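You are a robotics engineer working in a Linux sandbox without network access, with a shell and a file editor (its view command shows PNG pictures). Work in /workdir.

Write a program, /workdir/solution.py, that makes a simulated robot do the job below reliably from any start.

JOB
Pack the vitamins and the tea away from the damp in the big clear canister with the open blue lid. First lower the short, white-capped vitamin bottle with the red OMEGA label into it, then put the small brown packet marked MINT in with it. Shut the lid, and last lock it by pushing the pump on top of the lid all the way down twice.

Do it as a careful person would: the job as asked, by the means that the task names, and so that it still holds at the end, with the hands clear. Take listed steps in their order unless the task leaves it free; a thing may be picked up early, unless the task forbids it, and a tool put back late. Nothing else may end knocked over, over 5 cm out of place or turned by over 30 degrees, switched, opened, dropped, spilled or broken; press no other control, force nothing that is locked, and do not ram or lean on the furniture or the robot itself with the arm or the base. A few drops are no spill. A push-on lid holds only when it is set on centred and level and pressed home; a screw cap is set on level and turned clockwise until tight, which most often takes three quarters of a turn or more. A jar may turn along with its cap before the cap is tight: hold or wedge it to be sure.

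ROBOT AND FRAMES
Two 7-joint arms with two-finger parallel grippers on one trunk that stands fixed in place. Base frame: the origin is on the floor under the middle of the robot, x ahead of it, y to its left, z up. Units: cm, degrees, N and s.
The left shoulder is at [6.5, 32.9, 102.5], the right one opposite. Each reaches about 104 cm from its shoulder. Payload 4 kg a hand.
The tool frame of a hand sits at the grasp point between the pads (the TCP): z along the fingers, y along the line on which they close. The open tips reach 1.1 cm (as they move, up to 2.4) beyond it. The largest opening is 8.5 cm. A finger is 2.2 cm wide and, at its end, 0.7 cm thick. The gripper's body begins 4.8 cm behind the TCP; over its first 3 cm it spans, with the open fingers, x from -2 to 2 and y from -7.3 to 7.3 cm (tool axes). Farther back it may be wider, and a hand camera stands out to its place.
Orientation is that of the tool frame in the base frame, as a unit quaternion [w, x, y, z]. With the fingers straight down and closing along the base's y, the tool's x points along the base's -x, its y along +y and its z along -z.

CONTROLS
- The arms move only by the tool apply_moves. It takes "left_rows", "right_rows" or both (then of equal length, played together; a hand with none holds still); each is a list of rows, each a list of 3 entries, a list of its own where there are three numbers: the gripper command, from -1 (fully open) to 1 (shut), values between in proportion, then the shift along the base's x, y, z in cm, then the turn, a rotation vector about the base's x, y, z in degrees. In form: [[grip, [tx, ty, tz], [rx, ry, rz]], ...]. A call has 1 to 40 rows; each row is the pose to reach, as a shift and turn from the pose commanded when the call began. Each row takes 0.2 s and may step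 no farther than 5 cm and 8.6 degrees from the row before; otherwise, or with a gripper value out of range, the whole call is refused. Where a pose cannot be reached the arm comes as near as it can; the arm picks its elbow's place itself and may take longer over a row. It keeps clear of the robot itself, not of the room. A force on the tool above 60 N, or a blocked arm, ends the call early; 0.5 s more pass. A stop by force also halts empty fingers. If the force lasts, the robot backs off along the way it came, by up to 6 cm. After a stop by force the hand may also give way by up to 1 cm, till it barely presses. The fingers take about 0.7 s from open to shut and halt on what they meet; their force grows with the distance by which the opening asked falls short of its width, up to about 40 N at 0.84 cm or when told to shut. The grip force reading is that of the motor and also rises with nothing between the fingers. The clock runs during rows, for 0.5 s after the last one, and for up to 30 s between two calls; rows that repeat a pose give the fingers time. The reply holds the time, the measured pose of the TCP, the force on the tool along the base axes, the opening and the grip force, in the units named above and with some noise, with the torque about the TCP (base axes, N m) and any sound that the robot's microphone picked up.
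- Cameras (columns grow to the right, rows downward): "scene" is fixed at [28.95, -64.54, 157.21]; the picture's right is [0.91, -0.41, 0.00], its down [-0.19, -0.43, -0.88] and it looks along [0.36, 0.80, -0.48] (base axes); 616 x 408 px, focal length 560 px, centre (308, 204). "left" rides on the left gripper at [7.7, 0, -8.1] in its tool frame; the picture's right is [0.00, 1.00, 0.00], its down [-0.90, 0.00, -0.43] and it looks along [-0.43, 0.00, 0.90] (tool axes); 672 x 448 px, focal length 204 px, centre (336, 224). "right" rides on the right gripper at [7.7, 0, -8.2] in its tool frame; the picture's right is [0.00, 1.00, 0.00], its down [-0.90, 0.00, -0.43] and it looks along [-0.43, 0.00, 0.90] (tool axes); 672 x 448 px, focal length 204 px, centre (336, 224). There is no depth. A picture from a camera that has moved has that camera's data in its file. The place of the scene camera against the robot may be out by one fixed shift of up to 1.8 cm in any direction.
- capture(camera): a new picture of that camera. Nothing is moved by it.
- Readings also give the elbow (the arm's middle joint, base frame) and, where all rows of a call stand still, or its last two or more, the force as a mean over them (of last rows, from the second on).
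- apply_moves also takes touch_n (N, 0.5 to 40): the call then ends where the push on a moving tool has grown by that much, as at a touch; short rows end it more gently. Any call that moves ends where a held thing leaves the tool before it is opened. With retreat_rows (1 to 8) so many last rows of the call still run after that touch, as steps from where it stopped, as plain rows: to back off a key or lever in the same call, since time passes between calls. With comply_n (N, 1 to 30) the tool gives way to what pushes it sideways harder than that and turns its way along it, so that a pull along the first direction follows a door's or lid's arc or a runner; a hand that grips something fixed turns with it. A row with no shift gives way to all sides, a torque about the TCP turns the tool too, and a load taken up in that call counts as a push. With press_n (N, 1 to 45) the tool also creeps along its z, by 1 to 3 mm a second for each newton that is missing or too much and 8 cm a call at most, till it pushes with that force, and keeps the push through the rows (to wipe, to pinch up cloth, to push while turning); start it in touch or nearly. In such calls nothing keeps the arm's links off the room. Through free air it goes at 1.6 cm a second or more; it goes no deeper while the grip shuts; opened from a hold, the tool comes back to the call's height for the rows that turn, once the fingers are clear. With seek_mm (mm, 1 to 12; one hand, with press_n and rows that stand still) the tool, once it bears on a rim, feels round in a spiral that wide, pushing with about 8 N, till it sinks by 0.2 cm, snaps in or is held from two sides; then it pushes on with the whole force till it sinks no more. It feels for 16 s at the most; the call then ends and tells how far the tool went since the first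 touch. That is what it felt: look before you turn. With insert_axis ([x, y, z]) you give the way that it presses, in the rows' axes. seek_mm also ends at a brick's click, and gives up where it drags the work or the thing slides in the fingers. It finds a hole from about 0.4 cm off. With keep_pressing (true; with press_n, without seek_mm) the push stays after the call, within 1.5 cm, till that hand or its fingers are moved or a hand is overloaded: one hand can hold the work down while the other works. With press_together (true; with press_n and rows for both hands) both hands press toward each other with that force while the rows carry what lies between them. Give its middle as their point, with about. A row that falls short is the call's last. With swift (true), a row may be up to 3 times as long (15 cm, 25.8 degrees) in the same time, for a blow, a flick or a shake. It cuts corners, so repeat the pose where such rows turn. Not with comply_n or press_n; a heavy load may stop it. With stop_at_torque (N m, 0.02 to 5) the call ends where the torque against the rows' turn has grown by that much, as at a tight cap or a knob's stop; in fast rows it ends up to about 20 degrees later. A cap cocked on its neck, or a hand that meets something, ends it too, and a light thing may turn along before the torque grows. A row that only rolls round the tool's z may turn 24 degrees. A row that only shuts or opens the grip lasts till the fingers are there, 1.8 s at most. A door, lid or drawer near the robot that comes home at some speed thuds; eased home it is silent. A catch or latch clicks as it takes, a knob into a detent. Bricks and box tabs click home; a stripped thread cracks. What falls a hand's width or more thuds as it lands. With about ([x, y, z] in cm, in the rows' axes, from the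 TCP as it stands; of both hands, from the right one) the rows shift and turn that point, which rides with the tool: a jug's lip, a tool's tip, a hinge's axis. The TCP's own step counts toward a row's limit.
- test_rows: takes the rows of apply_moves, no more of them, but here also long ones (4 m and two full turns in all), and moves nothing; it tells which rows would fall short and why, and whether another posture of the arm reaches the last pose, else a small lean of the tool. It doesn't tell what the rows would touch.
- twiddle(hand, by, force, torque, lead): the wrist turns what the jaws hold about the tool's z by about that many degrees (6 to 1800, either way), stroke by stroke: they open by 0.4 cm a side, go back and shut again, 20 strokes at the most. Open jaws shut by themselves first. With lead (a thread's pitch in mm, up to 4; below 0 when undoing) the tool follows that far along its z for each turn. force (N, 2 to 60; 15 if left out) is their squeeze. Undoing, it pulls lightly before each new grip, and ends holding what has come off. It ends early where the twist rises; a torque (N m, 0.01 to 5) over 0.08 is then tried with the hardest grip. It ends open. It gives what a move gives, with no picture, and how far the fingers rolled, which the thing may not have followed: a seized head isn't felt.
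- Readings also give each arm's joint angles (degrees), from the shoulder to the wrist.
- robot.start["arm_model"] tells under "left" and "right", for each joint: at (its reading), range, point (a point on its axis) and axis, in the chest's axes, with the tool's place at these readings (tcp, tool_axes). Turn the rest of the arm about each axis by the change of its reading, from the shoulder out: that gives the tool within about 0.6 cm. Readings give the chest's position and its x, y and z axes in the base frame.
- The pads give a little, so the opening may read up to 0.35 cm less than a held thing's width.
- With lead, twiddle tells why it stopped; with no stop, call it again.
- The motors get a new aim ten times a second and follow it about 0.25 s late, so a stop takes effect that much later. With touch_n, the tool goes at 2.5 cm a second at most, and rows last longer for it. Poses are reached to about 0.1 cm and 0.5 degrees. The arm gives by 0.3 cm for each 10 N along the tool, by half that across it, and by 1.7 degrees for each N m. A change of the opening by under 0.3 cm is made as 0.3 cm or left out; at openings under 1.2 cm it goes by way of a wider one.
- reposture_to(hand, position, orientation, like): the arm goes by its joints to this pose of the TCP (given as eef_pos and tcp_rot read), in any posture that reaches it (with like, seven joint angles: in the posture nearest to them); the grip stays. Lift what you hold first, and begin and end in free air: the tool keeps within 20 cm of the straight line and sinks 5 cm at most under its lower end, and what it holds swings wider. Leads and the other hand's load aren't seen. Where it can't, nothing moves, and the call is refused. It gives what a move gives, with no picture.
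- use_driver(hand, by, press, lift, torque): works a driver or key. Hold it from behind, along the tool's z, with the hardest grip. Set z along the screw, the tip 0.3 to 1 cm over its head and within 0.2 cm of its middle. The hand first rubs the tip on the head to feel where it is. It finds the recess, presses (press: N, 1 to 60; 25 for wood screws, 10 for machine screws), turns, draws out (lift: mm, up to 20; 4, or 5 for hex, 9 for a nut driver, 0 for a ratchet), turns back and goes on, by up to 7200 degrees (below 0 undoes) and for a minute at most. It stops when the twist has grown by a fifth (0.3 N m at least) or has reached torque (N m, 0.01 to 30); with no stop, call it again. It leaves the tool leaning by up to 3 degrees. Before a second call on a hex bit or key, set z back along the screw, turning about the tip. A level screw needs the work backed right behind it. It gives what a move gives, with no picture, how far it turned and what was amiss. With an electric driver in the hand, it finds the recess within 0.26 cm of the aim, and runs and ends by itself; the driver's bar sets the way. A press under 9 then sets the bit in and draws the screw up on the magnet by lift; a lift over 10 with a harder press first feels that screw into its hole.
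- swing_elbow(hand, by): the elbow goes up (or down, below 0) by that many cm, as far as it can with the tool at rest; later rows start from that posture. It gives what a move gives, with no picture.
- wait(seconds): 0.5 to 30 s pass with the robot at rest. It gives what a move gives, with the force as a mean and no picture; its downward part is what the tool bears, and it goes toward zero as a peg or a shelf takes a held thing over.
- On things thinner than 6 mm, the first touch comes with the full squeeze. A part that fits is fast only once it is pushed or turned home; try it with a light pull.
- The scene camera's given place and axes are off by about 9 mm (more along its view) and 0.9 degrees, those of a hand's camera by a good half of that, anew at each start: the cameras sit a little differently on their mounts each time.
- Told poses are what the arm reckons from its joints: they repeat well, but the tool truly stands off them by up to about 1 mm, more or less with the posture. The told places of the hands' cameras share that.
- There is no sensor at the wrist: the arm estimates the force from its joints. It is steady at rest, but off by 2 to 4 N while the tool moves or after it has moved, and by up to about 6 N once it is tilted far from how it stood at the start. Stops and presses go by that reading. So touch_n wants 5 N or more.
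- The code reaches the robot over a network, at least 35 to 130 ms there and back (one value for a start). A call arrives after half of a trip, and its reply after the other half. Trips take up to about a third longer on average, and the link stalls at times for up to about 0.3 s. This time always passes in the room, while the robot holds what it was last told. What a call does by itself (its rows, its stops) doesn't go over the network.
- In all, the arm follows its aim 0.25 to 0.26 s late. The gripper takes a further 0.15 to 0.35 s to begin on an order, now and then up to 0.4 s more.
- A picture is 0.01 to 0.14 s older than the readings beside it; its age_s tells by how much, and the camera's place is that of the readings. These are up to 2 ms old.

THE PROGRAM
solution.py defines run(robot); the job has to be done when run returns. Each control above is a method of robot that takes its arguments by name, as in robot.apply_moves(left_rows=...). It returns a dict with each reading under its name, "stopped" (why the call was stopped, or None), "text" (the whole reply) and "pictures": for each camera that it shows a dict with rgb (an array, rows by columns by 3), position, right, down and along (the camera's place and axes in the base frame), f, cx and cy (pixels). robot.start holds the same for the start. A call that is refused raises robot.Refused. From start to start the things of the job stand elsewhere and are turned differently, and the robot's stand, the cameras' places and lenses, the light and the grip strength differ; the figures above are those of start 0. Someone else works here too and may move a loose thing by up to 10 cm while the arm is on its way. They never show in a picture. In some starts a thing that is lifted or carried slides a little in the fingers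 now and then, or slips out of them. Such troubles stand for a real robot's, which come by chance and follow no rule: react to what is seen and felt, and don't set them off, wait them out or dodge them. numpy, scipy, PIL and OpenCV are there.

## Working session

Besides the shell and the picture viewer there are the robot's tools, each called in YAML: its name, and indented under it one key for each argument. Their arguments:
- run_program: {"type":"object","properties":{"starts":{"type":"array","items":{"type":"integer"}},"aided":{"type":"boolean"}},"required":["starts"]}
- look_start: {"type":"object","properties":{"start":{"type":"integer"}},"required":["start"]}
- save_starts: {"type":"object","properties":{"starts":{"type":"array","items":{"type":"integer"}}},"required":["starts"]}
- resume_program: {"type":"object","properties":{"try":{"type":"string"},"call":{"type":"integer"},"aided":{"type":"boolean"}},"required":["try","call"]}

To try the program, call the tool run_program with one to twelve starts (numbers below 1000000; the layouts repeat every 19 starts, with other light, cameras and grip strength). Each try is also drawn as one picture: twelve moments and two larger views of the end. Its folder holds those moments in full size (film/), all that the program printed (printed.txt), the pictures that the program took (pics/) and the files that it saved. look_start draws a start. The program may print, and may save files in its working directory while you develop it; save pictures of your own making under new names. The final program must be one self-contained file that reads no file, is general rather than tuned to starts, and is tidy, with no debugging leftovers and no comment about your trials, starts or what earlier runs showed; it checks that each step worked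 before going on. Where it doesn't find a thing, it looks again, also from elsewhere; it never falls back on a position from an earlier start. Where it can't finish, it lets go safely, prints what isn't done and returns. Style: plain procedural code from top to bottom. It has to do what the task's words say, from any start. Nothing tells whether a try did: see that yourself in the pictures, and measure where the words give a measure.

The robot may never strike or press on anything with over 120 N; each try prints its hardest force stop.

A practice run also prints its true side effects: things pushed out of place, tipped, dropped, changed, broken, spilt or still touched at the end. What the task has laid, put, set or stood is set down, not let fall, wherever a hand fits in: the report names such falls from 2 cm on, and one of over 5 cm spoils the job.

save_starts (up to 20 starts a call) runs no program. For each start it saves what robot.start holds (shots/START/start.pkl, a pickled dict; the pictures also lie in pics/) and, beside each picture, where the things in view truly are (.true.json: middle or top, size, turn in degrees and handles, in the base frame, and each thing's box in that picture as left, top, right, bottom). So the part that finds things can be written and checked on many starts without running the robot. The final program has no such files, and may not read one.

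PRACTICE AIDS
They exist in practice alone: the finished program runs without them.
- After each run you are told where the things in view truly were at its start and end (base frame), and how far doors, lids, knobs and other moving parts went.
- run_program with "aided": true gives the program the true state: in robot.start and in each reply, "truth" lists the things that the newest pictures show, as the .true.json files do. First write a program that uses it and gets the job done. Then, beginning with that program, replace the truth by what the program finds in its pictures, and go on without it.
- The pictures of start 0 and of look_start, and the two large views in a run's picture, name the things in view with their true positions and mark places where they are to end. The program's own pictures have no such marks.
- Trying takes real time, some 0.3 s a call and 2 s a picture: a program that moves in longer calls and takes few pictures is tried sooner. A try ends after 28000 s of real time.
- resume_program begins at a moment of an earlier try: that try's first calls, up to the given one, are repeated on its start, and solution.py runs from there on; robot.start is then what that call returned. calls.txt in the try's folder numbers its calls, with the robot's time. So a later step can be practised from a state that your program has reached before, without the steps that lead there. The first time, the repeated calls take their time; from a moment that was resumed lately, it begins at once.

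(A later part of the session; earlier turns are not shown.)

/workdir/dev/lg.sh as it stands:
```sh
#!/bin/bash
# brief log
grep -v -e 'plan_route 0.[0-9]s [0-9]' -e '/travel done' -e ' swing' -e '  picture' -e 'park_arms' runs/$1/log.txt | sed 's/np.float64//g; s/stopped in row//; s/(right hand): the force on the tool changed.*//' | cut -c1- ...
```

run_program:
  starts: [76,77,78,79,80,81,82,83,84,85]

```text
start 76: the program ran to its end; ended at 178 s after 78 calls; force stops 0; side effects: none; picture: runs/014_start76/film.png
truly, at the start (base frame, cm): vitamin bottle middle [76.8, 20.9, 96.2], turned 94.0 degrees; vacuum canister top [64.5, -3.0, 91.5], turned -90.0 degrees; mint packet middle [65.3, 10.1, 92.2], turned -19.0 degrees; vacuum canister lid middle [74.5, -3.0, 111.5], turned to 100.0 degrees (shut 0.0, open 100.0); vacuum canister pump middle [81.6, -3.0, 110.0], slid to -0.0 (shut 0.0, open 2.5); vitamin bottle middle [60.2, 35.5, 97.5], turned -40.0 degrees; throat spray bottle middle [61.5, 30.0, 98.2], turned -40.0 degrees; fridge magnet middle [54.1, 55.5, 105.0], turned -90.0 degrees; vitamin bottle middle [64.0, 23.5, 97.7], turned -40.0 degrees; hob power key middle [65.1, -34.8, 91.6], slid to -0.0 (shut 0.0, open 0.2); fridge magnet middle [54.1, 63.6, 105.0], turned -90.0 degrees; hob minus key middle [65.1, -38.8, 91.6], slid to -0.0 (shut 0.0, open 0.2); fridge magnet middle [54.1, 53.8, 89.0], turned -90.0 degrees; hob plus key middle [65.1, -42.8, 91.6], slid to -0.0 (shut 0.0, open 0.2); vitamin bottle middle [67.8, 18.5, 96.5], turned -40.0 degrees; hob one zone key middle [65.1, -48.8, 91.6], slid to -0.0 (shut 0.0, open 0.2)
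truly, at the end (base frame, cm): vitamin bottle middle [63.8, 0.9, 96.6], turned 155.0 degrees; mint packet middle [64.9, -5.1, 92.6], turned -79.0 degrees; vacuum canister lid middle [64.2, -3.0, 103.1], turned to -0.0 degrees (shut 0.0, open 100.0); vacuum canister pump middle [64.5, -3.0, 110.3], slid to -0.0 (shut 0.0, open 2.5); vacuum canister air release key middle [64.5, -7.5, 103.6], slid to -0.0 (shut 0.0, open 0.2); fridge magnet middle [54.1, 61.1, 115.4], turned -90.0 degrees; fridge magnet middle [54.1, 55.5, 105.0], turned -90.0 degrees; fridge magnet middle [54.1, 63.6, 105.0], turned -90.0 degrees; vacuum canister middle [65.3, -3.0, 96.9], turned -90.0 degrees; fridge magnet middle [54.1, 70.4, 105.0], turned -90.0 degrees; fridge magnet middle [54.1, 65.4, 97.0], turned -90.0 degrees; fridge door middle [57.6, 71.6, 125.2], turned to 0.0 degrees (shut 0.0, open 112.0); fridge magnet middle [54.1, 53.8, 89.0], turned -90.0 degrees; fridge magnet middle [54.1, 60.8, 89.9], turned -90.0 degrees; fridge magnet middle [54.1, 74.2, 97.1], turned -90.0 degrees
truly, parts that move: vacuum canister lid turns from 0 (shut) to 100 (open) degrees: 100 at the start, -0 to 100 on the way, -0 at the end; vacuum canister pump slides from 0 (shut) to 25 (open) mm: -0 at the start, -0 to 25 on the way, -0 at the end; hob power key slides from 0 (shut) to 2 (open) mm: -0 at the start, -0 to -0 on the way, -0 at the end; hob minus key slides from 0 (shut) to 2 (open) mm: -0 at the start, -0 to -0 on the way, -0 at the end; hob plus key slides from 0 (shut) to 2 (open) mm: -0 at the start, -0 to -0 on the way, -0 at the end; hob one zone key slides from 0 (shut) to 2 (open) mm: -0 at the start, -0 to -0 on the way, -0 at the end; hob two zone key slides from 0 (shut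) to 2 (open) mm: -0 at the start, -0 to -0 on the way, -0 at the end; hob three zone key slides from 0 (shut) to 2 (open) mm: -0 at the start, -0 to -0 on the way, -0 at the end
Done: both things are packed, the lid is shut and the pump went down twice.

start 77: the program ran to its end; ended at 172 s after 75 calls; force stops 0; side effects: none; picture: runs/014_start77/film.png
truly, at the start (base frame, cm): vitamin bottle middle [78.8, 12.2, 96.2], turned -40.0 degrees; vacuum canister top [64.5, -8.0, 91.5], turned -90.0 degrees; mint packet middle [63.4, 5.0, 92.2], turned -106.0 degrees; vacuum canister lid middle [74.5, -8.0, 111.5], turned to 100.0 degrees (shut 0.0, open 100.0); vacuum canister pump middle [81.6, -8.0, 110.0], slid to -0.0 (shut 0.0, open 2.5); fridge magnet middle [54.1, 50.5, 105.0], turned -90.0 degrees; fridge magnet middle [54.1, 53.0, 120.6], turned -90.0 degrees; vitamin bottle middle [60.2, 30.5, 97.5], turned -40.0 degrees; fridge magnet middle [54.1, 56.1, 115.4], turned -90.0 degrees; throat spray bottle middle [61.5, 25.0, 98.2], turned -40.0 degrees; fridge magnet middle [54.1, 58.6, 105.0], turned -90.0 degrees; fridge magnet middle [54.1, 59.9, 121.2], turned -90.0 degrees; fridge magnet middle [54.1, 48.8, 89.0], turned -90.0 degrees; vitamin bottle middle [64.0, 18.5, 97.7], turned -40.0 degrees; fridge magnet middle [54.1, 63.3, 113.8], turned -90.0 degrees; fridge magnet middle [54.1, 60.4, 97.0], turned -90.0 degrees
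truly, at the end (base frame, cm): vitamin bottle middle [63.9, -4.1, 96.6], turned 41.0 degrees; vacuum canister top [64.5, -8.0, 91.5], turned -90.0 degrees; mint packet middle [64.8, -9.2, 92.6], turned -172.0 degrees; vacuum canister lid middle [64.2, -8.0, 103.1], turned to -0.0 degrees (shut 0.0, open 100.0); vacuum canister pump middle [64.5, -8.0, 110.3], slid to -0.0 (shut 0.0, open 2.5); vacuum canister air release key middle [64.5, -12.5, 103.6], slid to -0.0 (shut 0.0, open 0.2); fridge magnet middle [54.1, 56.1, 115.4], turned -90.0 degrees; fridge magnet middle [54.1, 53.0, 120.6], turned -90.0 degrees; fridge magnet middle [54.1, 59.9, 121.2], turned -90.0 degrees; fridge magnet middle [54.1, 50.5, 105.0], turned -90.0 degrees; fridge magnet middle [54.1, 63.3, 113.8], turned -90.0 degrees; fridge magnet middle [54.1, 58.6, 105.0], turned -90.0 degrees; fridge magnet middle [54.1, 65.1, 121.1], turned -90.0 degrees; fridge magnet middle [54.1, 65.4, 105.0], turned -90.0 degrees; fridge magnet middle [54.1, 69.9, 113.1], turned -90.0 degrees; vacuum canister middle [65.2, -8.0, 96.9], turned -90.0 degrees
truly, parts that move: vacuum canister lid turns from 0 (shut) to 100 (open) degrees: 100 at the start, -0 to 100 on the way, -0 at the end; vacuum canister pump slides from 0 (shut) to 25 (open) mm: -0 at the start, -0 to 25 on the way, -0 at the end; hob power key slides from 0 (shut) to 2 (open) mm: -0 at the start, -0 to -0 on the way, -0 at the end; hob minus key slides from 0 (shut) to 2 (open) mm: -0 at the start, -0 to -0 on the way, -0 at the end; hob plus key slides from 0 (shut) to 2 (open) mm: -0 at the start, -0 to -0 on the way, -0 at the end; soda maker seal slides from 0 (shut) to 12 (open) mm: 0 at the start, 0 to 0 on the way, 0 at the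 end; corner unit drawer slides from 0 (shut) to 450 (open) mm: 0 at the start, 0 to 0 on the way, 0 at the end; vacuum canister air release key slides from 0 (shut) to 2 (open) mm: -0 at the start, -0 to -0 on the way, -0 at the end
Done: both things are packed, the lid is shut and the pump went down twice.

start 78: the program ran to its end; ended at 165 s after 73 calls; force stops 0; side effects: none; picture: runs/014_start78/film.png
truly, at the start (base frame, cm): vitamin bottle middle [73.8, 17.2, 96.2], turned -40.0 degrees; vacuum canister top [59.5, -3.0, 91.5], turned -90.0 degrees; mint packet middle [59.4, 10.2, 92.2], turned -9.0 degrees; vacuum canister lid middle [69.5, -3.0, 111.5], turned to 100.0 degrees (shut 0.0, open 100.0); vacuum canister pump middle [76.6, -3.0, 110.0], slid to -0.0 (shut 0.0, open 2.5); vitamin bottle middle [55.2, 35.5, 97.5], turned -40.0 degrees; throat spray bottle middle [56.5, 30.0, 98.2], turned -40.0 degrees; fridge magnet middle [49.1, 55.5, 105.0], turned -90.0 degrees; fridge magnet middle [49.1, 58.0, 120.6], turned -90.0 degrees; vitamin bottle middle [59.0, 23.5, 97.7], turned -40.0 degrees; fridge magnet middle [49.1, 61.1, 115.4], turned -90.0 degrees; hob power key middle [60.1, -34.8, 91.6], slid to -0.0 (shut 0.0, open 0.2); hob minus key middle [60.1, -38.8, 91.6], slid to -0.0 (shut 0.0, open 0.2); hob plus key middle [60.1, -42.8, 91.6], slid to -0.0 (shut 0.0, open 0.2); fridge magnet middle [49.1, 63.6, 105.0], turned -90.0 degrees; fridge magnet middle [49.1, 53.8, 89.0], turned -90.0 degrees
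truly, at the end (base frame, cm): vitamin bottle middle [58.7, 0.7, 96.6], turned 40.0 degrees; vacuum canister top [59.5, -3.0, 91.5], turned -90.0 degrees; mint packet middle [60.1, -5.2, 92.6], turned -79.0 degrees; vacuum canister lid middle [59.2, -3.0, 103.1], turned to -0.0 degrees (shut 0.0, open 100.0); vacuum canister pump middle [59.5, -3.0, 110.3], slid to -0.0 (shut 0.0, open 2.5); vacuum canister air release key middle [59.5, -7.5, 103.6], slid to -0.0 (shut 0.0, open 0.2); fridge magnet middle [49.1, 58.0, 120.6], turned -90.0 degrees; fridge magnet middle [49.1, 61.1, 115.4], turned -90.0 degrees; fridge magnet middle [49.1, 55.5, 105.0], turned -90.0 degrees; fridge magnet middle [49.1, 64.9, 121.2], turned -90.0 degrees; fridge magnet middle [49.1, 63.6, 105.0], turned -90.0 degrees; fridge magnet middle [49.1, 68.3, 113.8], turned -90.0 degrees; vacuum canister middle [60.3, -3.0, 96.9], turned -90.0 degrees; fridge magnet middle [49.1, 70.4, 105.0], turned -90.0 degrees; fridge magnet middle [49.1, 65.4, 97.0], turned -90.0 degrees; fridge magnet middle [49.1, 74.9, 113.1], turned -90.0 degrees
truly, parts that move: vacuum canister lid turns from 0 (shut) to 100 (open) degrees: 100 at the start, -0 to 100 on the way, -0 at the end; vacuum canister pump slides from 0 (shut) to 25 (open) mm: -0 at the start, -0 to 25 on the way, -0 at the end; hob power key slides from 0 (shut) to 2 (open) mm: -0 at the start, -0 to -0 on the way, -0 at the end; hob minus key slides from 0 (shut) to 2 (open) mm: -0 at the start, -0 to -0 on the way, -0 at the end; hob plus key slides from 0 (shut) to 2 (open) mm: -0 at the start, -0 to -0 on the way, -0 at the end; fridge door turns from 0 (shut) to 112 (open) degrees: 0 at the start, 0 to 0 on the way, 0 at the end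; soda maker seal slides from 0 (shut) to 12 (open) mm: 0 at the start, 0 to 0 on the way, 0 at the end; corner unit drawer slides from 0 (shut) to 450 (open) mm: 0 at the start, 0 to 0 on the way, 0 at the end
Done: both things are packed, the lid is shut and the pump went down twice.

start 79: the program ran to its end; ended at 174 s after 77 calls; force stops 0; side effects: none; picture: runs/014_start79/film.png
truly, at the start (base frame, cm): vitamin bottle middle [73.8, 17.2, 96.2], turned -40.0 degrees; vacuum canister top [59.5, -3.0, 91.5], turned -90.0 degrees; mint packet middle [61.1, 10.0, 92.2], turned -103.0 degrees; vacuum canister lid middle [69.5, -3.0, 111.5], turned to 100.0 degrees (shut 0.0, open 100.0); vacuum canister pump middle [76.6, -3.0, 110.0], slid to -0.0 (shut 0.0, open 2.5); vitamin bottle middle [55.2, 35.5, 97.5], turned -40.0 degrees; throat spray bottle middle [56.5, 30.0, 98.2], turned -40.0 degrees; fridge magnet middle [49.1, 55.5, 105.0], turned -90.0 degrees; vitamin bottle middle [59.0, 23.5, 97.7], turned -40.0 degrees; fridge magnet middle [49.1, 61.1, 115.4], turned -90.0 degrees; hob power key middle [60.1, -34.8, 91.6], slid to -0.0 (shut 0.0, open 0.2); hob minus key middle [60.1, -38.8, 91.6], slid to -0.0 (shut 0.0, open 0.2); hob plus key middle [60.1, -42.8, 91.6], slid to -0.0 (shut 0.0, open 0.2); fridge magnet middle [49.1, 63.6, 105.0], turned -90.0 degrees; fridge magnet middle [49.1, 53.8, 89.0], turned -90.0 degrees; vitamin bottle middle [62.8, 18.5, 96.5], turned -40.0 degrees
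truly, at the end (base frame, cm): vitamin bottle middle [58.8, 0.2, 96.6], turned 38.0 degrees; vacuum canister top [59.4, -3.1, 91.5], turned -90.0 degrees; mint packet middle [60.0, -6.7, 92.6], turned 9.0 degrees; vacuum canister lid middle [59.1, -3.1, 103.1], turned to -0.0 degrees (shut 0.0, open 100.0); vacuum canister pump middle [59.4, -3.1, 110.3], slid to -0.0 (shut 0.0, open 2.5); vacuum canister air release key middle [59.4, -7.6, 103.6], slid to -0.0 (shut 0.0, open 0.2); fridge magnet middle [49.1, 61.1, 115.4], turned -90.0 degrees; fridge magnet middle [49.1, 55.5, 105.0], turned -90.0 degrees; fridge magnet middle [49.1, 63.6, 105.0], turned -90.0 degrees; vacuum canister middle [60.1, -3.1, 96.9], turned -90.0 degrees; fridge magnet middle [49.1, 70.4, 105.0], turned -90.0 degrees; fridge magnet middle [49.1, 65.4, 97.0], turned -90.0 degrees; fridge door middle [52.6, 71.6, 125.2], turned to 0.0 degrees (shut 0.0, open 112.0); fridge magnet middle [49.1, 53.8, 89.0], turned -90.0 degrees; fridge magnet middle [49.1, 60.8, 89.9], turned -90.0 degrees; fridge magnet middle [49.1, 74.2, 97.1], turned -90.0 degrees
truly, parts that move: vacuum canister lid turns from 0 (shut) to 100 (open) degrees: 100 at the start, -0 to 100 on the way, -0 at the end; vacuum canister pump slides from 0 (shut) to 25 (open) mm: -0 at the start, -0 to 25 on the way, -0 at the end; hob power key slides from 0 (shut) to 2 (open) mm: -0 at the start, -0 to -0 on the way, -0 at the end; hob minus key slides from 0 (shut) to 2 (open) mm: -0 at the start, -0 to -0 on the way, -0 at the end; hob plus key slides from 0 (shut) to 2 (open) mm: -0 at the start, -0 to -0 on the way, -0 at the end; hob one zone key slides from 0 (shut) to 2 (open) mm: -0 at the start, -0 to -0 on the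 way, -0 at the end; fridge door turns from 0 (shut) to 112 (open) degrees: 0 at the start, 0 to 0 on the way, 0 at the end; corner unit drawer slides from 0 (shut) to 450 (open) mm: 0 at the start, 0 to 0 on the way, 0 at the end
Done: both things are packed, the lid is shut and the pump went down twice.

start 80: the program ran to its end; ended at 367 s after 221 calls; force stops 0; side effects: none; picture: runs/014_start80/film.png
truly, at the start (base frame, cm): vitamin bottle middle [68.8, 12.2, 96.2], turned -40.0 degrees; vacuum canister top [54.5, -8.0, 91.5], turned -90.0 degrees; mint packet middle [48.3, 7.2, 92.2], turned 29.0 degrees; vacuum canister lid middle [64.5, -8.0, 111.5], turned to 100.0 degrees (shut 0.0, open 100.0); vacuum canister pump middle [71.6, -8.0, 110.0], slid to -0.0 (shut 0.0, open 2.5); fridge magnet middle [44.1, 50.5, 105.0], turned -90.0 degrees; vitamin bottle middle [50.2, 30.5, 97.5], turned -40.0 degrees; throat spray bottle middle [51.5, 25.0, 98.2], turned -40.0 degrees; fridge magnet middle [44.1, 56.1, 115.4], turned -90.0 degrees; vitamin bottle middle [54.0, 18.5, 97.7], turned -40.0 degrees; fridge magnet middle [44.1, 58.6, 105.0], turned -90.0 degrees; hob power key middle [55.1, -39.8, 91.6], slid to -0.0 (shut 0.0, open 0.2); fridge magnet middle [44.1, 48.8, 89.0], turned -90.0 degrees; hob minus key middle [55.1, -43.8, 91.6], slid to -0.0 (shut 0.0, open 0.2); fridge magnet middle [44.1, 60.4, 97.0], turned -90.0 degrees; fridge magnet middle [44.1, 55.8, 89.9], turned -90.0 degrees
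truly, at the end (base frame, cm): vitamin bottle middle [68.8, 12.2, 96.2], turned -40.0 degrees; vacuum canister top [54.5, -8.0, 91.5], turned -90.0 degrees; mint packet middle [48.3, 7.2, 92.2], turned 29.0 degrees; vacuum canister lid middle [64.5, -8.0, 111.5], turned to 100.0 degrees (shut 0.0, open 100.0); vacuum canister pump middle [71.6, -8.0, 110.0], slid to -0.0 (shut 0.0, open 2.5); fridge magnet middle [44.1, 56.1, 115.4], turned -90.0 degrees; fridge magnet middle [44.1, 50.5, 105.0], turned -90.0 degrees; fridge magnet middle [44.1, 58.6, 105.0], turned -90.0 degrees; fridge magnet middle [44.1, 65.4, 105.0], turned -90.0 degrees; fridge magnet middle [44.1, 60.4, 97.0], turned -90.0 degrees; vacuum canister middle [55.3, -8.0, 96.9], turned -90.0 degrees; fridge door middle [47.6, 66.6, 125.2], turned to 0.0 degrees (shut 0.0, open 112.0); fridge magnet middle [44.1, 69.2, 97.1], turned -90.0 degrees; fridge magnet middle [44.1, 55.8, 89.9], turned -90.0 degrees; fridge magnet middle [44.1, 48.8, 89.0], turned -90.0 degrees; vitamin bottle middle [57.8, 13.5, 96.5], turned -40.0 degrees
truly, parts that move: vacuum canister lid turns from 0 (shut) to 100 (open) degrees: 100 at the start, 100 to 100 on the way, 100 at the end; vacuum canister pump slides from 0 (shut) to 25 (open) mm: -0 at the start, -0 to -0 on the way, -0 at the end; hob power key slides from 0 (shut) to 2 (open) mm: -0 at the start, -0 to -0 on the way, -0 at the end; hob minus key slides from 0 (shut) to 2 (open) mm: -0 at the start, -0 to -0 on the way, -0 at the end; fridge door turns from 0 (shut) to 112 (open) degrees: 0 at the start, 0 to 0 on the way, 0 at the end; hob one zone key slides from 0 (shut) to 2 (open) mm: -0 at the start, -0 to -0 on the way, -0 at the end
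Stopped because the bottle could not be brought into the canister. Not done: put the bottle in, put the packet in, shut the lid, push the pump down twice.

start 81: the program ran to its end; ended at 167 s after 75 calls; force stops 0; side effects: none; picture: runs/014_start81/film.png
truly, at the start (base frame, cm): vitamin bottle middle [78.8, 17.2, 96.2], turned -40.0 degrees; vacuum canister top [64.5, -3.0, 91.5], turned -90.0 degrees; mint packet middle [58.4, 14.2, 92.2], turned 173.0 degrees; vacuum canister lid middle [74.5, -3.0, 111.5], turned to 100.0 degrees (shut 0.0, open 100.0); vacuum canister pump middle [81.6, -3.0, 110.0], slid to -0.0 (shut 0.0, open 2.5); vitamin bottle middle [60.2, 35.5, 97.5], turned -40.0 degrees; throat spray bottle middle [61.5, 30.0, 98.2], turned -40.0 degrees; fridge magnet middle [54.1, 55.5, 105.0], turned -90.0 degrees; fridge magnet middle [54.1, 58.0, 120.6], turned -90.0 degrees; vitamin bottle middle [64.0, 23.5, 97.7], turned -40.0 degrees; fridge magnet middle [54.1, 61.1, 115.4], turned -90.0 degrees; hob power key middle [65.1, -34.8, 91.6], slid to -0.0 (shut 0.0, open 0.2); fridge magnet middle [54.1, 63.6, 105.0], turned -90.0 degrees; hob minus key middle [65.1, -38.8, 91.6], slid to -0.0 (shut 0.0, open 0.2); fridge magnet middle [54.1, 53.8, 89.0], turned -90.0 degrees; hob plus key middle [65.1, -42.8, 91.6], slid to -0.0 (shut 0.0, open 0.2)
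truly, at the end (base frame, cm): vitamin bottle middle [63.7, 1.1, 96.6], turned 40.0 degrees; vacuum canister top [64.5, -3.0, 91.5], turned -90.0 degrees; mint packet middle [64.9, -4.9, 92.6], turned 100.0 degrees; vacuum canister lid middle [64.2, -3.0, 103.1], turned to -0.0 degrees (shut 0.0, open 100.0); vacuum canister pump middle [64.5, -3.0, 110.3], slid to -0.0 (shut 0.0, open 2.5); vacuum canister air release key middle [64.5, -7.5, 103.6], slid to -0.0 (shut 0.0, open 0.2); fridge magnet middle [54.1, 58.0, 120.6], turned -90.0 degrees; fridge magnet middle [54.1, 61.1, 115.4], turned -90.0 degrees; fridge magnet middle [54.1, 55.5, 105.0], turned -90.0 degrees; fridge magnet middle [54.1, 64.9, 121.2], turned -90.0 degrees; fridge magnet middle [54.1, 63.6, 105.0], turned -90.0 degrees; fridge magnet middle [54.1, 68.3, 113.8], turned -90.0 degrees; fridge magnet middle [54.1, 70.1, 121.1], turned -90.0 degrees; vacuum canister middle [65.3, -3.0, 96.9], turned -90.0 degrees; fridge magnet middle [54.1, 70.4, 105.0], turned -90.0 degrees; fridge magnet middle [54.1, 65.4, 97.0], turned -90.0 degrees
truly, parts that move: vacuum canister lid turns from 0 (shut) to 100 (open) degrees: 100 at the start, -0 to 100 on the way, -0 at the end; vacuum canister pump slides from 0 (shut) to 25 (open) mm: -0 at the start, -0 to 25 on the way, -0 at the end; hob power key slides from 0 (shut) to 2 (open) mm: -0 at the start, -0 to -0 on the way, -0 at the end; hob minus key slides from 0 (shut) to 2 (open) mm: -0 at the start, -0 to -0 on the way, -0 at the end; hob plus key slides from 0 (shut) to 2 (open) mm: -0 at the start, -0 to -0 on the way, -0 at the end; hob one zone key slides from 0 (shut) to 2 (open) mm: -0 at the start, -0 to -0 on the way, -0 at the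 end; soda maker seal slides from 0 (shut) to 12 (open) mm: 0 at the start, 0 to 0 on the way, 0 at the end; corner unit drawer slides from 0 (shut) to 450 (open) mm: 0 at the start, 0 to 0 on the way, 0 at the end
Done: both things are packed, the lid is shut and the pump went down twice.

start 82: the program ran to its end; ended at 205 s after 98 calls; force stops 0; side effects: none; picture: runs/014_start82/film.png
truly, at the start (base frame, cm): vitamin bottle middle [71.5, 17.0, 96.2], turned -29.0 degrees; vacuum canister top [59.5, -8.0, 91.5], turned -90.0 degrees; mint packet middle [56.0, 6.0, 92.2], turned -90.0 degrees; vacuum canister lid middle [69.5, -8.0, 111.5], turned to 100.0 degrees (shut 0.0, open 100.0); vacuum canister pump middle [76.6, -8.0, 110.0], slid to -0.0 (shut 0.0, open 2.5); fridge magnet middle [49.1, 50.5, 105.0], turned -90.0 degrees; vitamin bottle middle [55.2, 30.5, 97.5], turned -40.0 degrees; fridge magnet middle [49.1, 56.1, 115.4], turned -90.0 degrees; throat spray bottle middle [56.5, 25.0, 98.2], turned -40.0 degrees; fridge magnet middle [49.1, 58.6, 105.0], turned -90.0 degrees; vitamin bottle middle [59.0, 18.5, 97.7], turned -40.0 degrees; fridge magnet middle [49.1, 48.8, 89.0], turned -90.0 degrees; hob power key middle [60.1, -39.8, 91.6], slid to -0.0 (shut 0.0, open 0.2); hob minus key middle [60.1, -43.8, 91.6], slid to -0.0 (shut 0.0, open 0.2); fridge magnet middle [49.1, 60.4, 97.0], turned -90.0 degrees; fridge magnet middle [49.1, 55.8, 89.9], turned -90.0 degrees
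truly, at the end (base frame, cm): vitamin bottle middle [59.1, -4.3, 96.6], turned 11.0 degrees; vacuum canister top [59.6, -8.0, 91.5], turned -90.0 degrees; mint packet middle [59.9, -9.6, 92.6], turned -170.0 degrees; vacuum canister lid middle [59.3, -8.0, 103.1], turned to -0.0 degrees (shut 0.0, open 100.0); vacuum canister pump middle [59.6, -8.0, 110.3], slid to -0.0 (shut 0.0, open 2.5); fridge magnet middle [49.1, 56.1, 115.4], turned -90.0 degrees; vacuum canister air release key middle [59.6, -12.5, 103.6], slid to -0.0 (shut 0.0, open 0.2); fridge magnet middle [49.1, 50.5, 105.0], turned -90.0 degrees; fridge magnet middle [49.1, 58.6, 105.0], turned -90.0 degrees; fridge magnet middle [49.1, 65.4, 105.0], turned -90.0 degrees; vacuum canister middle [60.3, -8.0, 96.9], turned -90.0 degrees; fridge magnet middle [49.1, 60.4, 97.0], turned -90.0 degrees; fridge door middle [52.6, 66.6, 125.2], turned to 0.0 degrees (shut 0.0, open 112.0); fridge magnet middle [49.1, 69.2, 97.1], turned -90.0 degrees; fridge magnet middle [49.1, 55.8, 89.9], turned -90.0 degrees; fridge magnet middle [49.1, 48.8, 89.0], turned -90.0 degrees
truly, parts that move: vacuum canister lid turns from 0 (shut) to 100 (open) degrees: 100 at the start, -0 to 100 on the way, -0 at the end; vacuum canister pump slides from 0 (shut) to 25 (open) mm: -0 at the start, -0 to 25 on the way, -0 at the end; hob power key slides from 0 (shut) to 2 (open) mm: -0 at the start, -0 to -0 on the way, -0 at the end; hob minus key slides from 0 (shut) to 2 (open) mm: -0 at the start, -0 to -0 on the way, -0 at the end; fridge door turns from 0 (shut) to 112 (open) degrees: 0 at the start, 0 to 0 on the way, 0 at the end; vacuum canister air release key slides from 0 (shut) to 2 (open) mm: -0 at the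 start, -0 to -0 on the way, -0 at the end; soda maker seal slides from 0 (shut) to 12 (open) mm: 0 at the start, 0 to 0 on the way, 0 at the end; corner unit drawer slides from 0 (shut) to 450 (open) mm: 0 at the start, 0 to 0 on the way, 0 at the end
Done: both things are packed, the lid is shut and the pump went down twice.

start 83: the program ran to its end; ended at 177 s after 76 calls; force stops 0; side effects: none; picture: runs/014_start83/film.png
truly, at the start (base frame, cm): vitamin bottle middle [73.8, 12.2, 96.2], turned -40.0 degrees; vacuum canister top [59.5, -8.0, 91.5], turned -90.0 degrees; mint packet middle [58.2, 4.6, 92.2], turned -38.0 degrees; vacuum canister lid middle [69.5, -8.0, 111.5], turned to 100.0 degrees (shut 0.0, open 100.0); vacuum canister pump middle [76.6, -8.0, 110.0], slid to -0.0 (shut 0.0, open 2.5); fridge magnet middle [49.1, 50.5, 105.0], turned -90.0 degrees; vitamin bottle middle [55.2, 30.5, 97.5], turned -40.0 degrees; fridge magnet middle [49.1, 56.1, 115.4], turned -90.0 degrees; throat spray bottle middle [56.5, 25.0, 98.2], turned -40.0 degrees; fridge magnet middle [49.1, 58.6, 105.0], turned -90.0 degrees; vitamin bottle middle [59.0, 18.5, 97.7], turned -40.0 degrees; fridge magnet middle [49.1, 48.8, 89.0], turned -90.0 degrees; hob power key middle [60.1, -39.8, 91.6], slid to -0.0 (shut 0.0, open 0.2); fridge magnet middle [49.1, 63.3, 113.8], turned -90.0 degrees; hob minus key middle [60.1, -43.8, 91.6], slid to -0.0 (shut 0.0, open 0.2); fridge magnet middle [49.1, 60.4, 97.0], turned -90.0 degrees
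truly, at the end (base frame, cm): vitamin bottle middle [59.4, -3.6, 96.6], turned 51.0 degrees; vacuum canister top [59.5, -8.0, 91.5], turned -90.0 degrees; mint packet middle [59.6, -9.2, 92.6], turned -87.0 degrees; vacuum canister lid middle [59.2, -8.0, 103.1], turned to -0.0 degrees (shut 0.0, open 100.0); vacuum canister pump middle [59.5, -8.0, 110.3], slid to -0.0 (shut 0.0, open 2.5); fridge magnet middle [49.1, 56.1, 115.4], turned -90.0 degrees; vacuum canister air release key middle [59.5, -12.5, 103.6], slid to -0.0 (shut 0.0, open 0.2); fridge magnet middle [49.1, 50.5, 105.0], turned -90.0 degrees; fridge magnet middle [49.1, 63.3, 113.8], turned -90.0 degrees; fridge magnet middle [49.1, 58.6, 105.0], turned -90.0 degrees; fridge magnet middle [49.1, 65.4, 105.0], turned -90.0 degrees; vacuum canister middle [60.3, -8.0, 96.9], turned -90.0 degrees; fridge magnet middle [49.1, 60.4, 97.0], turned -90.0 degrees; fridge door middle [52.6, 66.6, 125.2], turned to 0.0 degrees (shut 0.0, open 112.0); fridge magnet middle [49.1, 69.2, 97.1], turned -90.0 degrees; fridge magnet middle [49.1, 55.8, 89.9], turned -90.0 degrees
truly, parts that move: vacuum canister lid turns from 0 (shut) to 100 (open) degrees: 100 at the start, -0 to 100 on the way, -0 at the end; vacuum canister pump slides from 0 (shut) to 25 (open) mm: -0 at the start, -0 to 25 on the way, -0 at the end; hob power key slides from 0 (shut) to 2 (open) mm: -0 at the start, -0 to -0 on the way, -0 at the end; hob minus key slides from 0 (shut) to 2 (open) mm: -0 at the start, -0 to -0 on the way, -0 at the end; hob plus key slides from 0 (shut) to 2 (open) mm: -0 at the start, -0 to -0 on the way, -0 at the end; fridge door turns from 0 (shut) to 112 (open) degrees: 0 at the start, 0 to 0 on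 the way, 0 at the end; hob one zone key slides from 0 (shut) to 2 (open) mm: -0 at the start, -0 to -0 on the way, -0 at the end; soda maker seal slides from 0 (shut) to 12 (open) mm: 0 at the start, 0 to 0 on the way, 0 at the end
Done: both things are packed, the lid is shut and the pump went down twice.

start 84: the program ran to its end; ended at 175 s after 76 calls; force stops 0; side effects: none; picture: runs/014_start84/film.png
truly, at the start (base frame, cm): vitamin bottle middle [73.8, 12.2, 96.2], turned -40.0 degrees; vacuum canister top [59.5, -8.0, 91.5], turned -90.0 degrees; mint packet middle [60.2, 5.1, 92.2], turned 157.0 degrees; vacuum canister lid middle [69.5, -8.0, 111.5], turned to 100.0 degrees (shut 0.0, open 100.0); vacuum canister pump middle [76.6, -8.0, 110.0], slid to -0.0 (shut 0.0, open 2.5); fridge magnet middle [49.1, 50.5, 105.0], turned -90.0 degrees; vitamin bottle middle [55.2, 30.5, 97.5], turned -40.0 degrees; fridge magnet middle [49.1, 53.0, 120.6], turned -90.0 degrees; fridge magnet middle [49.1, 56.1, 115.4], turned -90.0 degrees; throat spray bottle middle [56.5, 25.0, 98.2], turned -40.0 degrees; fridge magnet middle [49.1, 58.6, 105.0], turned -90.0 degrees; vitamin bottle middle [59.0, 18.5, 97.7], turned -40.0 degrees; fridge magnet middle [49.1, 48.8, 89.0], turned -90.0 degrees; hob power key middle [60.1, -39.8, 91.6], slid to -0.0 (shut 0.0, open 0.2); fridge magnet middle [49.1, 63.3, 113.8], turned -90.0 degrees; hob minus key middle [60.1, -43.8, 91.6], slid to -0.0 (shut 0.0, open 0.2)
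truly, at the end (base frame, cm): vitamin bottle middle [58.9, -4.4, 96.6], turned 51.0 degrees; vacuum canister top [59.5, -8.0, 91.5], turned -90.0 degrees; mint packet middle [59.9, -10.0, 92.6], turned 98.0 degrees; vacuum canister lid middle [59.2, -8.0, 103.1], turned to 0.0 degrees (shut 0.0, open 100.0); vacuum canister pump middle [59.5, -8.0, 110.3], slid to -0.0 (shut 0.0, open 2.5); fridge magnet middle [49.1, 56.1, 115.4], turned -90.0 degrees; fridge magnet middle [49.1, 53.0, 120.6], turned -90.0 degrees; vacuum canister air release key middle [59.5, -12.5, 103.6], slid to -0.0 (shut 0.0, open 0.2); fridge magnet middle [49.1, 50.5, 105.0], turned -90.0 degrees; fridge magnet middle [49.1, 63.3, 113.8], turned -90.0 degrees; fridge magnet middle [49.1, 58.6, 105.0], turned -90.0 degrees; fridge magnet middle [49.1, 65.4, 105.0], turned -90.0 degrees; fridge magnet middle [49.1, 69.9, 113.1], turned -90.0 degrees; vacuum canister middle [60.3, -8.0, 96.9], turned -90.0 degrees; fridge magnet middle [49.1, 60.4, 97.0], turned -90.0 degrees; fridge door middle [52.6, 66.6, 125.2], turned to 0.0 degrees (shut 0.0, open 112.0)
truly, parts that move: vacuum canister lid turns from 0 (shut) to 100 (open) degrees: 100 at the start, -0 to 100 on the way, 0 at the end; vacuum canister pump slides from 0 (shut) to 25 (open) mm: -0 at the start, -0 to 25 on the way, -0 at the end; hob power key slides from 0 (shut) to 2 (open) mm: -0 at the start, -0 to -0 on the way, -0 at the end; hob minus key slides from 0 (shut) to 2 (open) mm: -0 at the start, -0 to -0 on the way, -0 at the end; hob plus key slides from 0 (shut) to 2 (open) mm: -0 at the start, -0 to -0 on the way, -0 at the end; fridge door turns from 0 (shut) to 112 (open) degrees: 0 at the start, 0 to 0 on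 the way, 0 at the end; soda maker seal slides from 0 (shut) to 12 (open) mm: 0 at the start, 0 to 0 on the way, 0 at the end; corner unit drawer slides from 0 (shut) to 450 (open) mm: 0 at the start, 0 to 0 on the way, 0 at the end
Done: both things are packed, the lid is shut and the pump went down twice.

start 85: the program ran to its end; ended at 153 s after 69 calls; force stops 0; side effects: canister tipped; canister was pushed out of place; canister is still touched; picture: runs/014_start85/film.png
truly, at the start (base frame, cm): vitamin bottle middle [73.8, 17.2, 96.2], turned -40.0 degrees; vacuum canister top [59.5, -3.0, 91.5], turned -90.0 degrees; mint packet middle [52.9, 12.3, 92.2], turned 89.0 degrees; vacuum canister lid middle [69.5, -3.0, 111.5], turned to 100.0 degrees (shut 0.0, open 100.0); vacuum canister pump middle [76.6, -3.0, 110.0], slid to -0.0 (shut 0.0, open 2.5); vitamin bottle middle [55.2, 35.5, 97.5], turned -40.0 degrees; throat spray bottle middle [56.5, 30.0, 98.2], turned -40.0 degrees; fridge magnet middle [49.1, 55.5, 105.0], turned -90.0 degrees; fridge magnet middle [49.1, 58.0, 120.6], turned -90.0 degrees; vitamin bottle middle [59.0, 23.5, 97.7], turned -40.0 degrees; fridge magnet middle [49.1, 61.1, 115.4], turned -90.0 degrees; hob power key middle [60.1, -34.8, 91.6], slid to -0.0 (shut 0.0, open 0.2); hob minus key middle [60.1, -38.8, 91.6], slid to -0.0 (shut 0.0, open 0.2); hob plus key middle [60.1, -42.8, 91.6], slid to -0.0 (shut 0.0, open 0.2); fridge magnet middle [49.1, 63.6, 105.0], turned -90.0 degrees; fridge magnet middle [49.1, 53.8, 89.0], turned -90.0 degrees
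truly, at the end (base frame, cm): vitamin bottle middle [30.6, -9.8, 116.7], turned 141.0 degrees; vacuum canister top [37.0, -7.8, 117.0], turned -1.0 degrees; mint packet middle [36.5, -7.9, 118.3], turned 105.0 degrees; vacuum canister lid middle [20.1, -2.1, 130.6], turned to 100.0 degrees (shut 0.0, open 100.0); vacuum canister pump middle [20.2, 5.1, 130.6], slid to -0.0 (shut 0.0, open 2.5); vacuum canister middle [32.7, -8.2, 120.4], turned -1.0 degrees; fridge magnet middle [49.1, 58.0, 120.6], turned -90.0 degrees; fridge magnet middle [49.1, 61.1, 115.4], turned -90.0 degrees; fridge magnet middle [49.1, 55.5, 105.0], turned -90.0 degrees; fridge magnet middle [49.1, 64.9, 121.2], turned -90.0 degrees; fridge magnet middle [49.1, 63.6, 105.0], turned -90.0 degrees; fridge magnet middle [49.1, 68.3, 113.8], turned -90.0 degrees; fridge magnet middle [49.1, 70.1, 121.1], turned -90.0 degrees; fridge magnet middle [49.1, 70.4, 105.0], turned -90.0 degrees; fridge magnet middle [49.1, 65.4, 97.0], turned -90.0 degrees; fridge magnet middle [49.1, 74.9, 113.1], turned -90.0 degrees
truly, parts that move: vacuum canister lid turns from 0 (shut) to 100 (open) degrees: 100 at the start, 100 to 100 on the way, 100 at the end; vacuum canister pump slides from 0 (shut) to 25 (open) mm: -0 at the start, -0 to -0 on the way, -0 at the end; hob power key slides from 0 (shut) to 2 (open) mm: -0 at the start, -0 to -0 on the way, -0 at the end; hob minus key slides from 0 (shut) to 2 (open) mm: -0 at the start, -0 to -0 on the way, -0 at the end; hob plus key slides from 0 (shut) to 2 (open) mm: -0 at the start, -0 to -0 on the way, -0 at the end; soda maker seal slides from 0 (shut) to 12 (open) mm: 0 at the start, 0 to 0 on the way, 0 at the end; corner unit drawer slides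 from 0 (shut) to 450 (open) mm: 0 at the start, 0 to 0 on the way, 0 at the end
Stopped because the canister with the blue lid was not found. Not done: put the packet in, shut the lid, push the pump down twice.
```

```bash
cd /workdir; dev/lg.sh 014_start80 190 | grep -v fit_canister | head -30; echo; dev/lg.sh 014_start85 220 | grep -v 'fit_canister' | sed -n '/choose_grip.*packet/,$p' | head -24; echo; dev/lg.sh 014_start82 190 | grep -v fit_canister | sed -n '/survey/,/area_inside/p' | head -40
```

```text
  34.3 locate_canister/travel short 11 [ 40.81  -0.73 115.96] y5 t47 err 0.68 F [0.6, 1.3, 0.2] w 8.52 0.1 q [176 -13  96 102  62  74 -91]  ['right hand out of reach, approached as far as th
  35.1 locate_canister/travel short 6 [ 40.92  -0.71 116.02] y5 t47 err 9.99 F [0.4, 1.3, 0.8] w 8.52 0.1 q [175 -13  96 101  62  74 -91]  ['right hand out of reach, approached as far as the
    find_thing 0.3s ('bottle', ([68.7, 12.42, 96.24], 0, 1.0))
    find_thing 0.3s ('packet', ([48.27, 7.39, 92.21], 29, 1.0))
  37.2 survey/travel short 11 [ 41.1   -0.62 116.09] y5 t47 err 23.90 F [0.2, 1.1, 0.4] w 8.52 0.0 q [176 -14  95 101  62  75 -91]  ['right hand out of reach, approached as far as the arm ca
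  38.1 survey/travel short 12 [ 42.22  -0.13 116.14] y5 t46 err 27.74 F [0.1, 0.4, 0.4] w 8.52 0.0 q [175 -20  90 100  67  79 -92]  ['right hand out of reach, approached as far as the arm ca
  42.9 survey/travel short 15 [ 65.2    3.92 116.28] y55 t35 err 0.97 F [0.4, 0.1, 2.6] w 8.52 0.1 q [176 -49  95  52  52  75   2]  ['right hand out of reach, approached as far as the arm ca
  45.3 survey/travel short 12 [ 57.9    5.75 115.93] y43 t33 err 20.96 F [0.2, -0.2, 0.2] w 8.52 0.1 q [175 -42  95  68  56  72 -24]  ['right hand out of reach, approached as far as the arm 
  47.3 survey/travel short 7 [ 54.4    6.62 115.73] y39 t34 err 8.80 F [0.1, 0.0, 0.3] w 8.52 0.1 q [175 -39  95  74  58  71 -35]  ['right hand out of reach, approached as far as the arm can
    find_thing 0.3s ('bottle', ([68.69, 12.41, 96.24], -1, 1.0))
    find_thing 0.3s ('packet', ([48.27, 7.39, 92.22], 29, 1.0))
    survey 4.0s [([54.46, -7.77, 90.98], 0, 1.0), ([68.69, 12.41, 96.24], -1, 1.0), ([48.27, 7.39, 92.22], 29, 1.0), (99.7), array([-0.74,  0.18, -0.09, -0.02, -0.16,  0.02])]
    choose_grip 0.2s ('bottle', 'y60 t25', 25, 'room 1.47')
  57.7 pick_up/travel short 12 [ 55.35   6.58 111.74] y58 t28 err 13.35 F [0.4, 1.9, 0.3] w 8.52 0.1 q [175 -46  95  68  50  73  -8]  ['right hand out of reach, approached as far as the arm 
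    pick_up 0.2s False
  79.7 locate_canister/travel short 12 [ 40.73  -0.15 115.72] y8 t46 err 1.07 F [0.2, 1.4, 0.4] w 8.52 0.0 q [175 -17  91 101  64  78 -91]  ['right hand out of reach, approached as far as th
  80.6 locate_canister/travel short 6 [ 40.72  -0.17 115.73] y8 t46 err 10.07 F [0.3, 1.5, 0.9] w 8.52 0.1 q [175 -17  91 101  64  78 -91]  ['right hand out of reach, approached as far as th
    find_thing 0.3s ('bottle', ([68.72, 12.41, 96.23], -1, 1.0))
    find_thing 0.2s ('packet', ([48.27, 7.39, 92.18], 29, 1.0))
  82.0 survey/travel short 10 [ 40.82  -0.12 115.82] y8 t46 err 23.75 F [0.2, 1.3, 1.2] w 8.52 0.1 q [175 -17  91 100  64  78 -90]  ['right hand out of reach, approached as far as the arm ca
  82.9 survey/travel short 12 [ 41.7    0.32 115.84] y9 t45 err 27.97 F [0.9, -0.3, 0.6] w 8.52 0.0 q [176 -19  92  99  65  78 -89]  ['right hand out of reach, approached as far as the arm c
  87.5 survey/travel short 15 [ 65.2    3.92 116.16] y55 t35 err 0.94 F [-0.1, 1.7, 1.5] w 8.52 0.1 q [176 -51  93  52  55  76   1]  ['right hand out of reach, approached as far as the arm c
  89.9 survey/travel short 14 [ 63.7    4.7  116.89] y55 t35 err 26.89 F [-2.2, 1.3, 2.3] w 8.52 0.1 q [175 -48  96  55  51  74   0]  ['right hand out of reach, approached as far as the arm 
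  92.7 survey/travel short 9 [ 51.13   7.38 115.56] y37 t35 err 5.45 F [1.3, 0.8, 0.7] w 8.52 0.0 q [176 -34  96  79  56  68 -41]  ['right hand out of reach, approached as far as the arm can
    find_thing 0.3s ('bottle', ([68.71, 12.42, 96.23], 0, 1.0))
    find_thing 0.3s ('packet', ([48.27, 7.39, 92.2], 29, 1.0))
    survey 3.2s [([54.47, -7.82, 90.96], 0, 1.0), ([68.71, 12.42, 96.23], 0, 1.0), ([48.27, 7.39, 92.2], 29, 1.0), (99.8), array([-0.74,  0.18, -0.09, -0.02, -0.16,  0.02])]
    choose_grip 0.2s ('bottle', 'y-10 t35', 35, 'room 1.09')
 102.6 pick_up/travel short 13 [ 53.51   4.62 112.47] y32 t30 err 15.53 F [-1.0, 0.9, 1.2] w 8.52 0.1 q [175 -39  95  78  59  73 -43]  ['right hand out of reach, approached as far as the arm
    pick_up 0.2s False

    choose_grip 1.8s ('packet', 'y-1 t20', (0, 20, -1, 0), 'room 1.39')
    still_there 0.0s ('packet', True, ([53.06, 12.19, 92.24], 89, 1.0))
  94.1 pick_up done 5 [49.49 12.24 99.71] y-1 t20 err 0.05 F [-0.7, -0.6, -2.8] w 7.2 0.2 q [ 62  38  16  66   6  65 -53]   
  97.7 pick_up done 15 [51.6  12.2  93.53] y-1 t20 err 0.09 F [-1.8, 0.0, -1.3] w 7.2 0.1 q [ 61  42  18  69   4  57 -53]   
  99.5 pick_up/set_fingers done 3 [51.63 12.33 93.58] y-1 t20 err 0.14 F [-1.2, 0.4, -1.5] w 5.89 32.5 q [ 61  42  18  69   4  57 -53]   
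 100.9 pick_up done 4 [51.61 12.23 94.98] y-1 t20 err 0.14 F [-1.6, 1.4, -3.0] w 5.89 33.0 q [ 61  42  18  68   4  59 -52]   
    pick_up 1.9s True
    canister_still_there 0.0s True
 108.5 lower_in done 2 [ 59.91  -4.39 107.6 ] y-80 t6 err 0.07 F [0.5, -1.1, -0.9] w 5.89 32.9 q [  37   50   29   26  -17  108 -103]   
 114.5 lower_in done 27 [59.83 -4.4  95.03] y-80 t6 err 0.04 F [0.8, -1.1, 1.6] w 5.89 32.6 q [  43   49   30   53  -16   84 -100]   
 120.5 lower_in/set_fingers done 3 [59.82 -4.42 94.96] y-80 t6 err 0.07 F [-2.8, -1.5, -0.9] w 6.05 0.1 q [ 43  49  30  53 -16  84 -99]   
 124.4 lower_in done 16 [ 59.88  -4.38 107.19] y-80 t6 err 0.36 F [-0.3, -0.5, -14.6] w 6.05 0.1 q [  37   50   30   27  -17  108 -102]   
    lower_in 0.4s True
    still_there 0.0s ('packet', False, ([60.01, -5.41, 93.39], 10, 0.97))
    area_inside 0.0s 1.8966226731653255
 135.6 locate_canister/set_fingers done 3 [ 35.28  -8.16 120.32] y16 t61 err 0.22 F [-0.5, 0.5, -14.7] w 6.12 0.0 q [ 76 -17  -2 121  64  60 -89]   

    survey 8.0s [([59.72, -8.17, 91.12], 0, 1.0), ([71.7, 16.8, 96.36], 8, 1.0), ([56.31, 5.87, 92.31], 90, 1.0), (99.7), array([-0.22, -0.07, -0.13,  0.16, -0.02, -0.26])]
    choose_grip 0.1s ('bottle', 'y60 t35', 35, 'room 0.83')
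    still_there 0.0s ('bottle', True, ([71.71, 16.86, 96.35], -3, 1.0))
  61.0 pick_up done 5 [ 69.84  13.41 106.19] y60 t35 err 0.11 F [-3.6, 2.1, 0.8] w 6.04 0.0 q [ 27  49  -7  38 -12  63  32]   
  64.6 pick_up done 15 [ 71.55  16.65 100.82] y60 t35 err 0.05 F [-3.2, 2.0, 1.4] w 6.04 0.0 q [ 29  56  -7  34 -12  59  32]   
  66.2 pick_up/set_fingers done 3 [ 71.54  16.65 100.85] y60 t35 err 0.03 F [-2.4, 1.0, 1.6] w 4.59 30.9 q [ 29  56  -7  34 -12  59  32]   
  67.5 pick_up done 4 [ 71.55  16.7  102.29] y60 t35 err 0.08 F [-3.2, 0.9, -0.6] w 4.59 30.4 q [ 30  56  -6  31 -12  62  31]   
    pick_up 0.2s True
    canister_still_there 0.0s True
  74.3 lower_in done 2 [ 59.04  -4.64 113.84] y100 t35 err 0.09 F [-3.5, 2.3, -0.7] w 4.59 31.0 q [  2  40 -24  45 -19  91  79]   
  80.5 lower_in touch 28 [ 59.08  -4.53 101.3 ] y100 t35 err 0.76 F [-2.4, 1.8, 0.8] w 4.59 30.5 q [  0  42 -23  65 -20  72  89]  28 
  82.1 lower_in/set_fingers done 3 [ 59.07  -4.53 101.3 ] y100 t35 err 0.01 F [-2.2, 2.1, 0.3] w 5.21 0.1 q [  0  42 -23  65 -20  72  89]   
  85.8 lower_in done 16 [ 59.08  -4.53 113.84] y100 t35 err 0.03 F [-1.9, 3.5, -0.1] w 5.21 0.0 q [  2  40 -23  45 -20  91  79]   
    lower_in 0.3s True
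    still_there 0.0s ('bottle', True, ([59.17, -4.34, 96.82], 60, 1.0))
    choose_grip 1.9s ('packet', 'y0 t30', (0, 30, -1, 0), 'room 1.44')
    still_there 0.0s ('packet', True, ([56.25, 5.79, 92.36], 90, 1.0))
  95.2 pick_up done 5 [51.43  5.85 99.42] y0 t30 err 0.08 F [-1.6, 0.4, 0.5] w 7.19 0.1 q [ 61  29  14  86  22  48 -62]   
  98.8 pick_up done 15 [54.77  5.78 93.73] y0 t30 err 0.09 F [-2.5, -0.1, 1.3] w 7.19 0.1 q [ 58  35  14  86  21  40 -62]   
 100.5 pick_up/set_fingers done 3 [54.68  5.78 93.8 ] y-0 t30 err 0.11 F [-3.0, 1.4, 2.3] w 5.89 30.8 q [ 58  35  14  87  21  39 -62]   
 101.9 pick_up done 4 [54.7   5.76 95.3 ] y-0 t30 err 0.03 F [-1.9, 1.4, 0.0] w 5.89 30.6 q [ 58  34  14  86  21  42 -61]   
    pick_up 2.1s True
    canister_still_there 0.0s True
 109.1 lower_in done 2 [ 59.97  -9.52 108.14] y-82 t6 err 0.07 F [-0.4, 0.4, 0.5] w 5.89 30.6 q [  33   44   22   37  -10  103 -100]   
 114.8 lower_in done 26 [59.88 -9.48 95.69] y-82 t6 err 0.05 F [-1.5, 0.4, 0.7] w 5.89 31.0 q [ 37  44  24  59 -10  80 -99]   
 116.4 lower_in/set_fingers done 3 [59.82 -9.48 95.65] y-82 t6 err 0.07 F [-2.6, -0.2, -1.2] w 6.51 0.0 q [ 37  44  24  59 -10  80 -99]   
 120.1 lower_in done 16 [ 59.92  -9.5  108.22] y-82 t6 err 0.07 F [-0.3, -0.5, 0.8] w 6.57 0.1 q [  34   44   24   36  -11  103 -100]   
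    lower_in 0.5s True
    still_there 0.0s ('packet', True, ([60.18, -9.98, 93.77], 7, 0.91))
    canister_still_there 0.0s False
 132.8 locate_canister/set_fingers done 3 [ 35.12  -8.09 120.23] y15 t60 err 0.01 F [-1.9, 0.1, 1.2] w 8.53 0.0 q [-18 -40 -42 119 -21  34  -5]   
    canister_still_there 0.0s True
 163.9 shut_lid/swing_lid done 17 [ 70.52  -9.61 120.63] y160 t90 err 0.08 F [-6.4, 1.5, -1.1] w 3.01 0.0 q [ -5  39   2  78 -97  79 -71]   
 177.4 shut_lid/swing_lid done 62 [ 49.95  -9.69 102.62] y-20 t90 err 0.08 F [-7.3, 2.1, -2.0] w 3.01 0.0 q [  -6   42    5  127 -100   92   80]  ['heard: thud'] 
 179.8 shut_lid/swing_lid done 9 [ 47.23 -17.23 102.66] y-20 t90 err 0.03 F [-6.0, 2.4, -2.6] w 3.01 0.1 q [-16  42  11 128 -87  98  81]   
    canister_still_there 0.0s True
 189.2 pump/press_pump done 18 [ 59.95  -8.11 110.85] y35 t19 err 0.84 F [-1.5, 0.6, 12.5] w 0.0 21.3 q [ 30  26  14  65 -12  72  18]   
 190.1 pump/press_pump done 2 [ 59.94  -8.11 110.8 ] y35 t19 err 0.45 F [-2.6, -0.1, 19.2] w 0.0 21.5 q [ 30  26  14  66 -12  72  18]   
 192.1 pump/press_pump done 7 [ 59.97  -8.06 115.18] y35 t17 err 1.33 F [-2.7, 0.3, -0.3] w 0.0 24.7 q [ 30  28  14  54 -11  83  16]   
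 193.4 pump/press_pump done 4 [ 60.    -8.06 115.54] y35 t18 err 0.04 F [-2.5, 2.2, 0.3] w 0.0 24.3 q [ 30  27  14  54 -12  82  16]   
```

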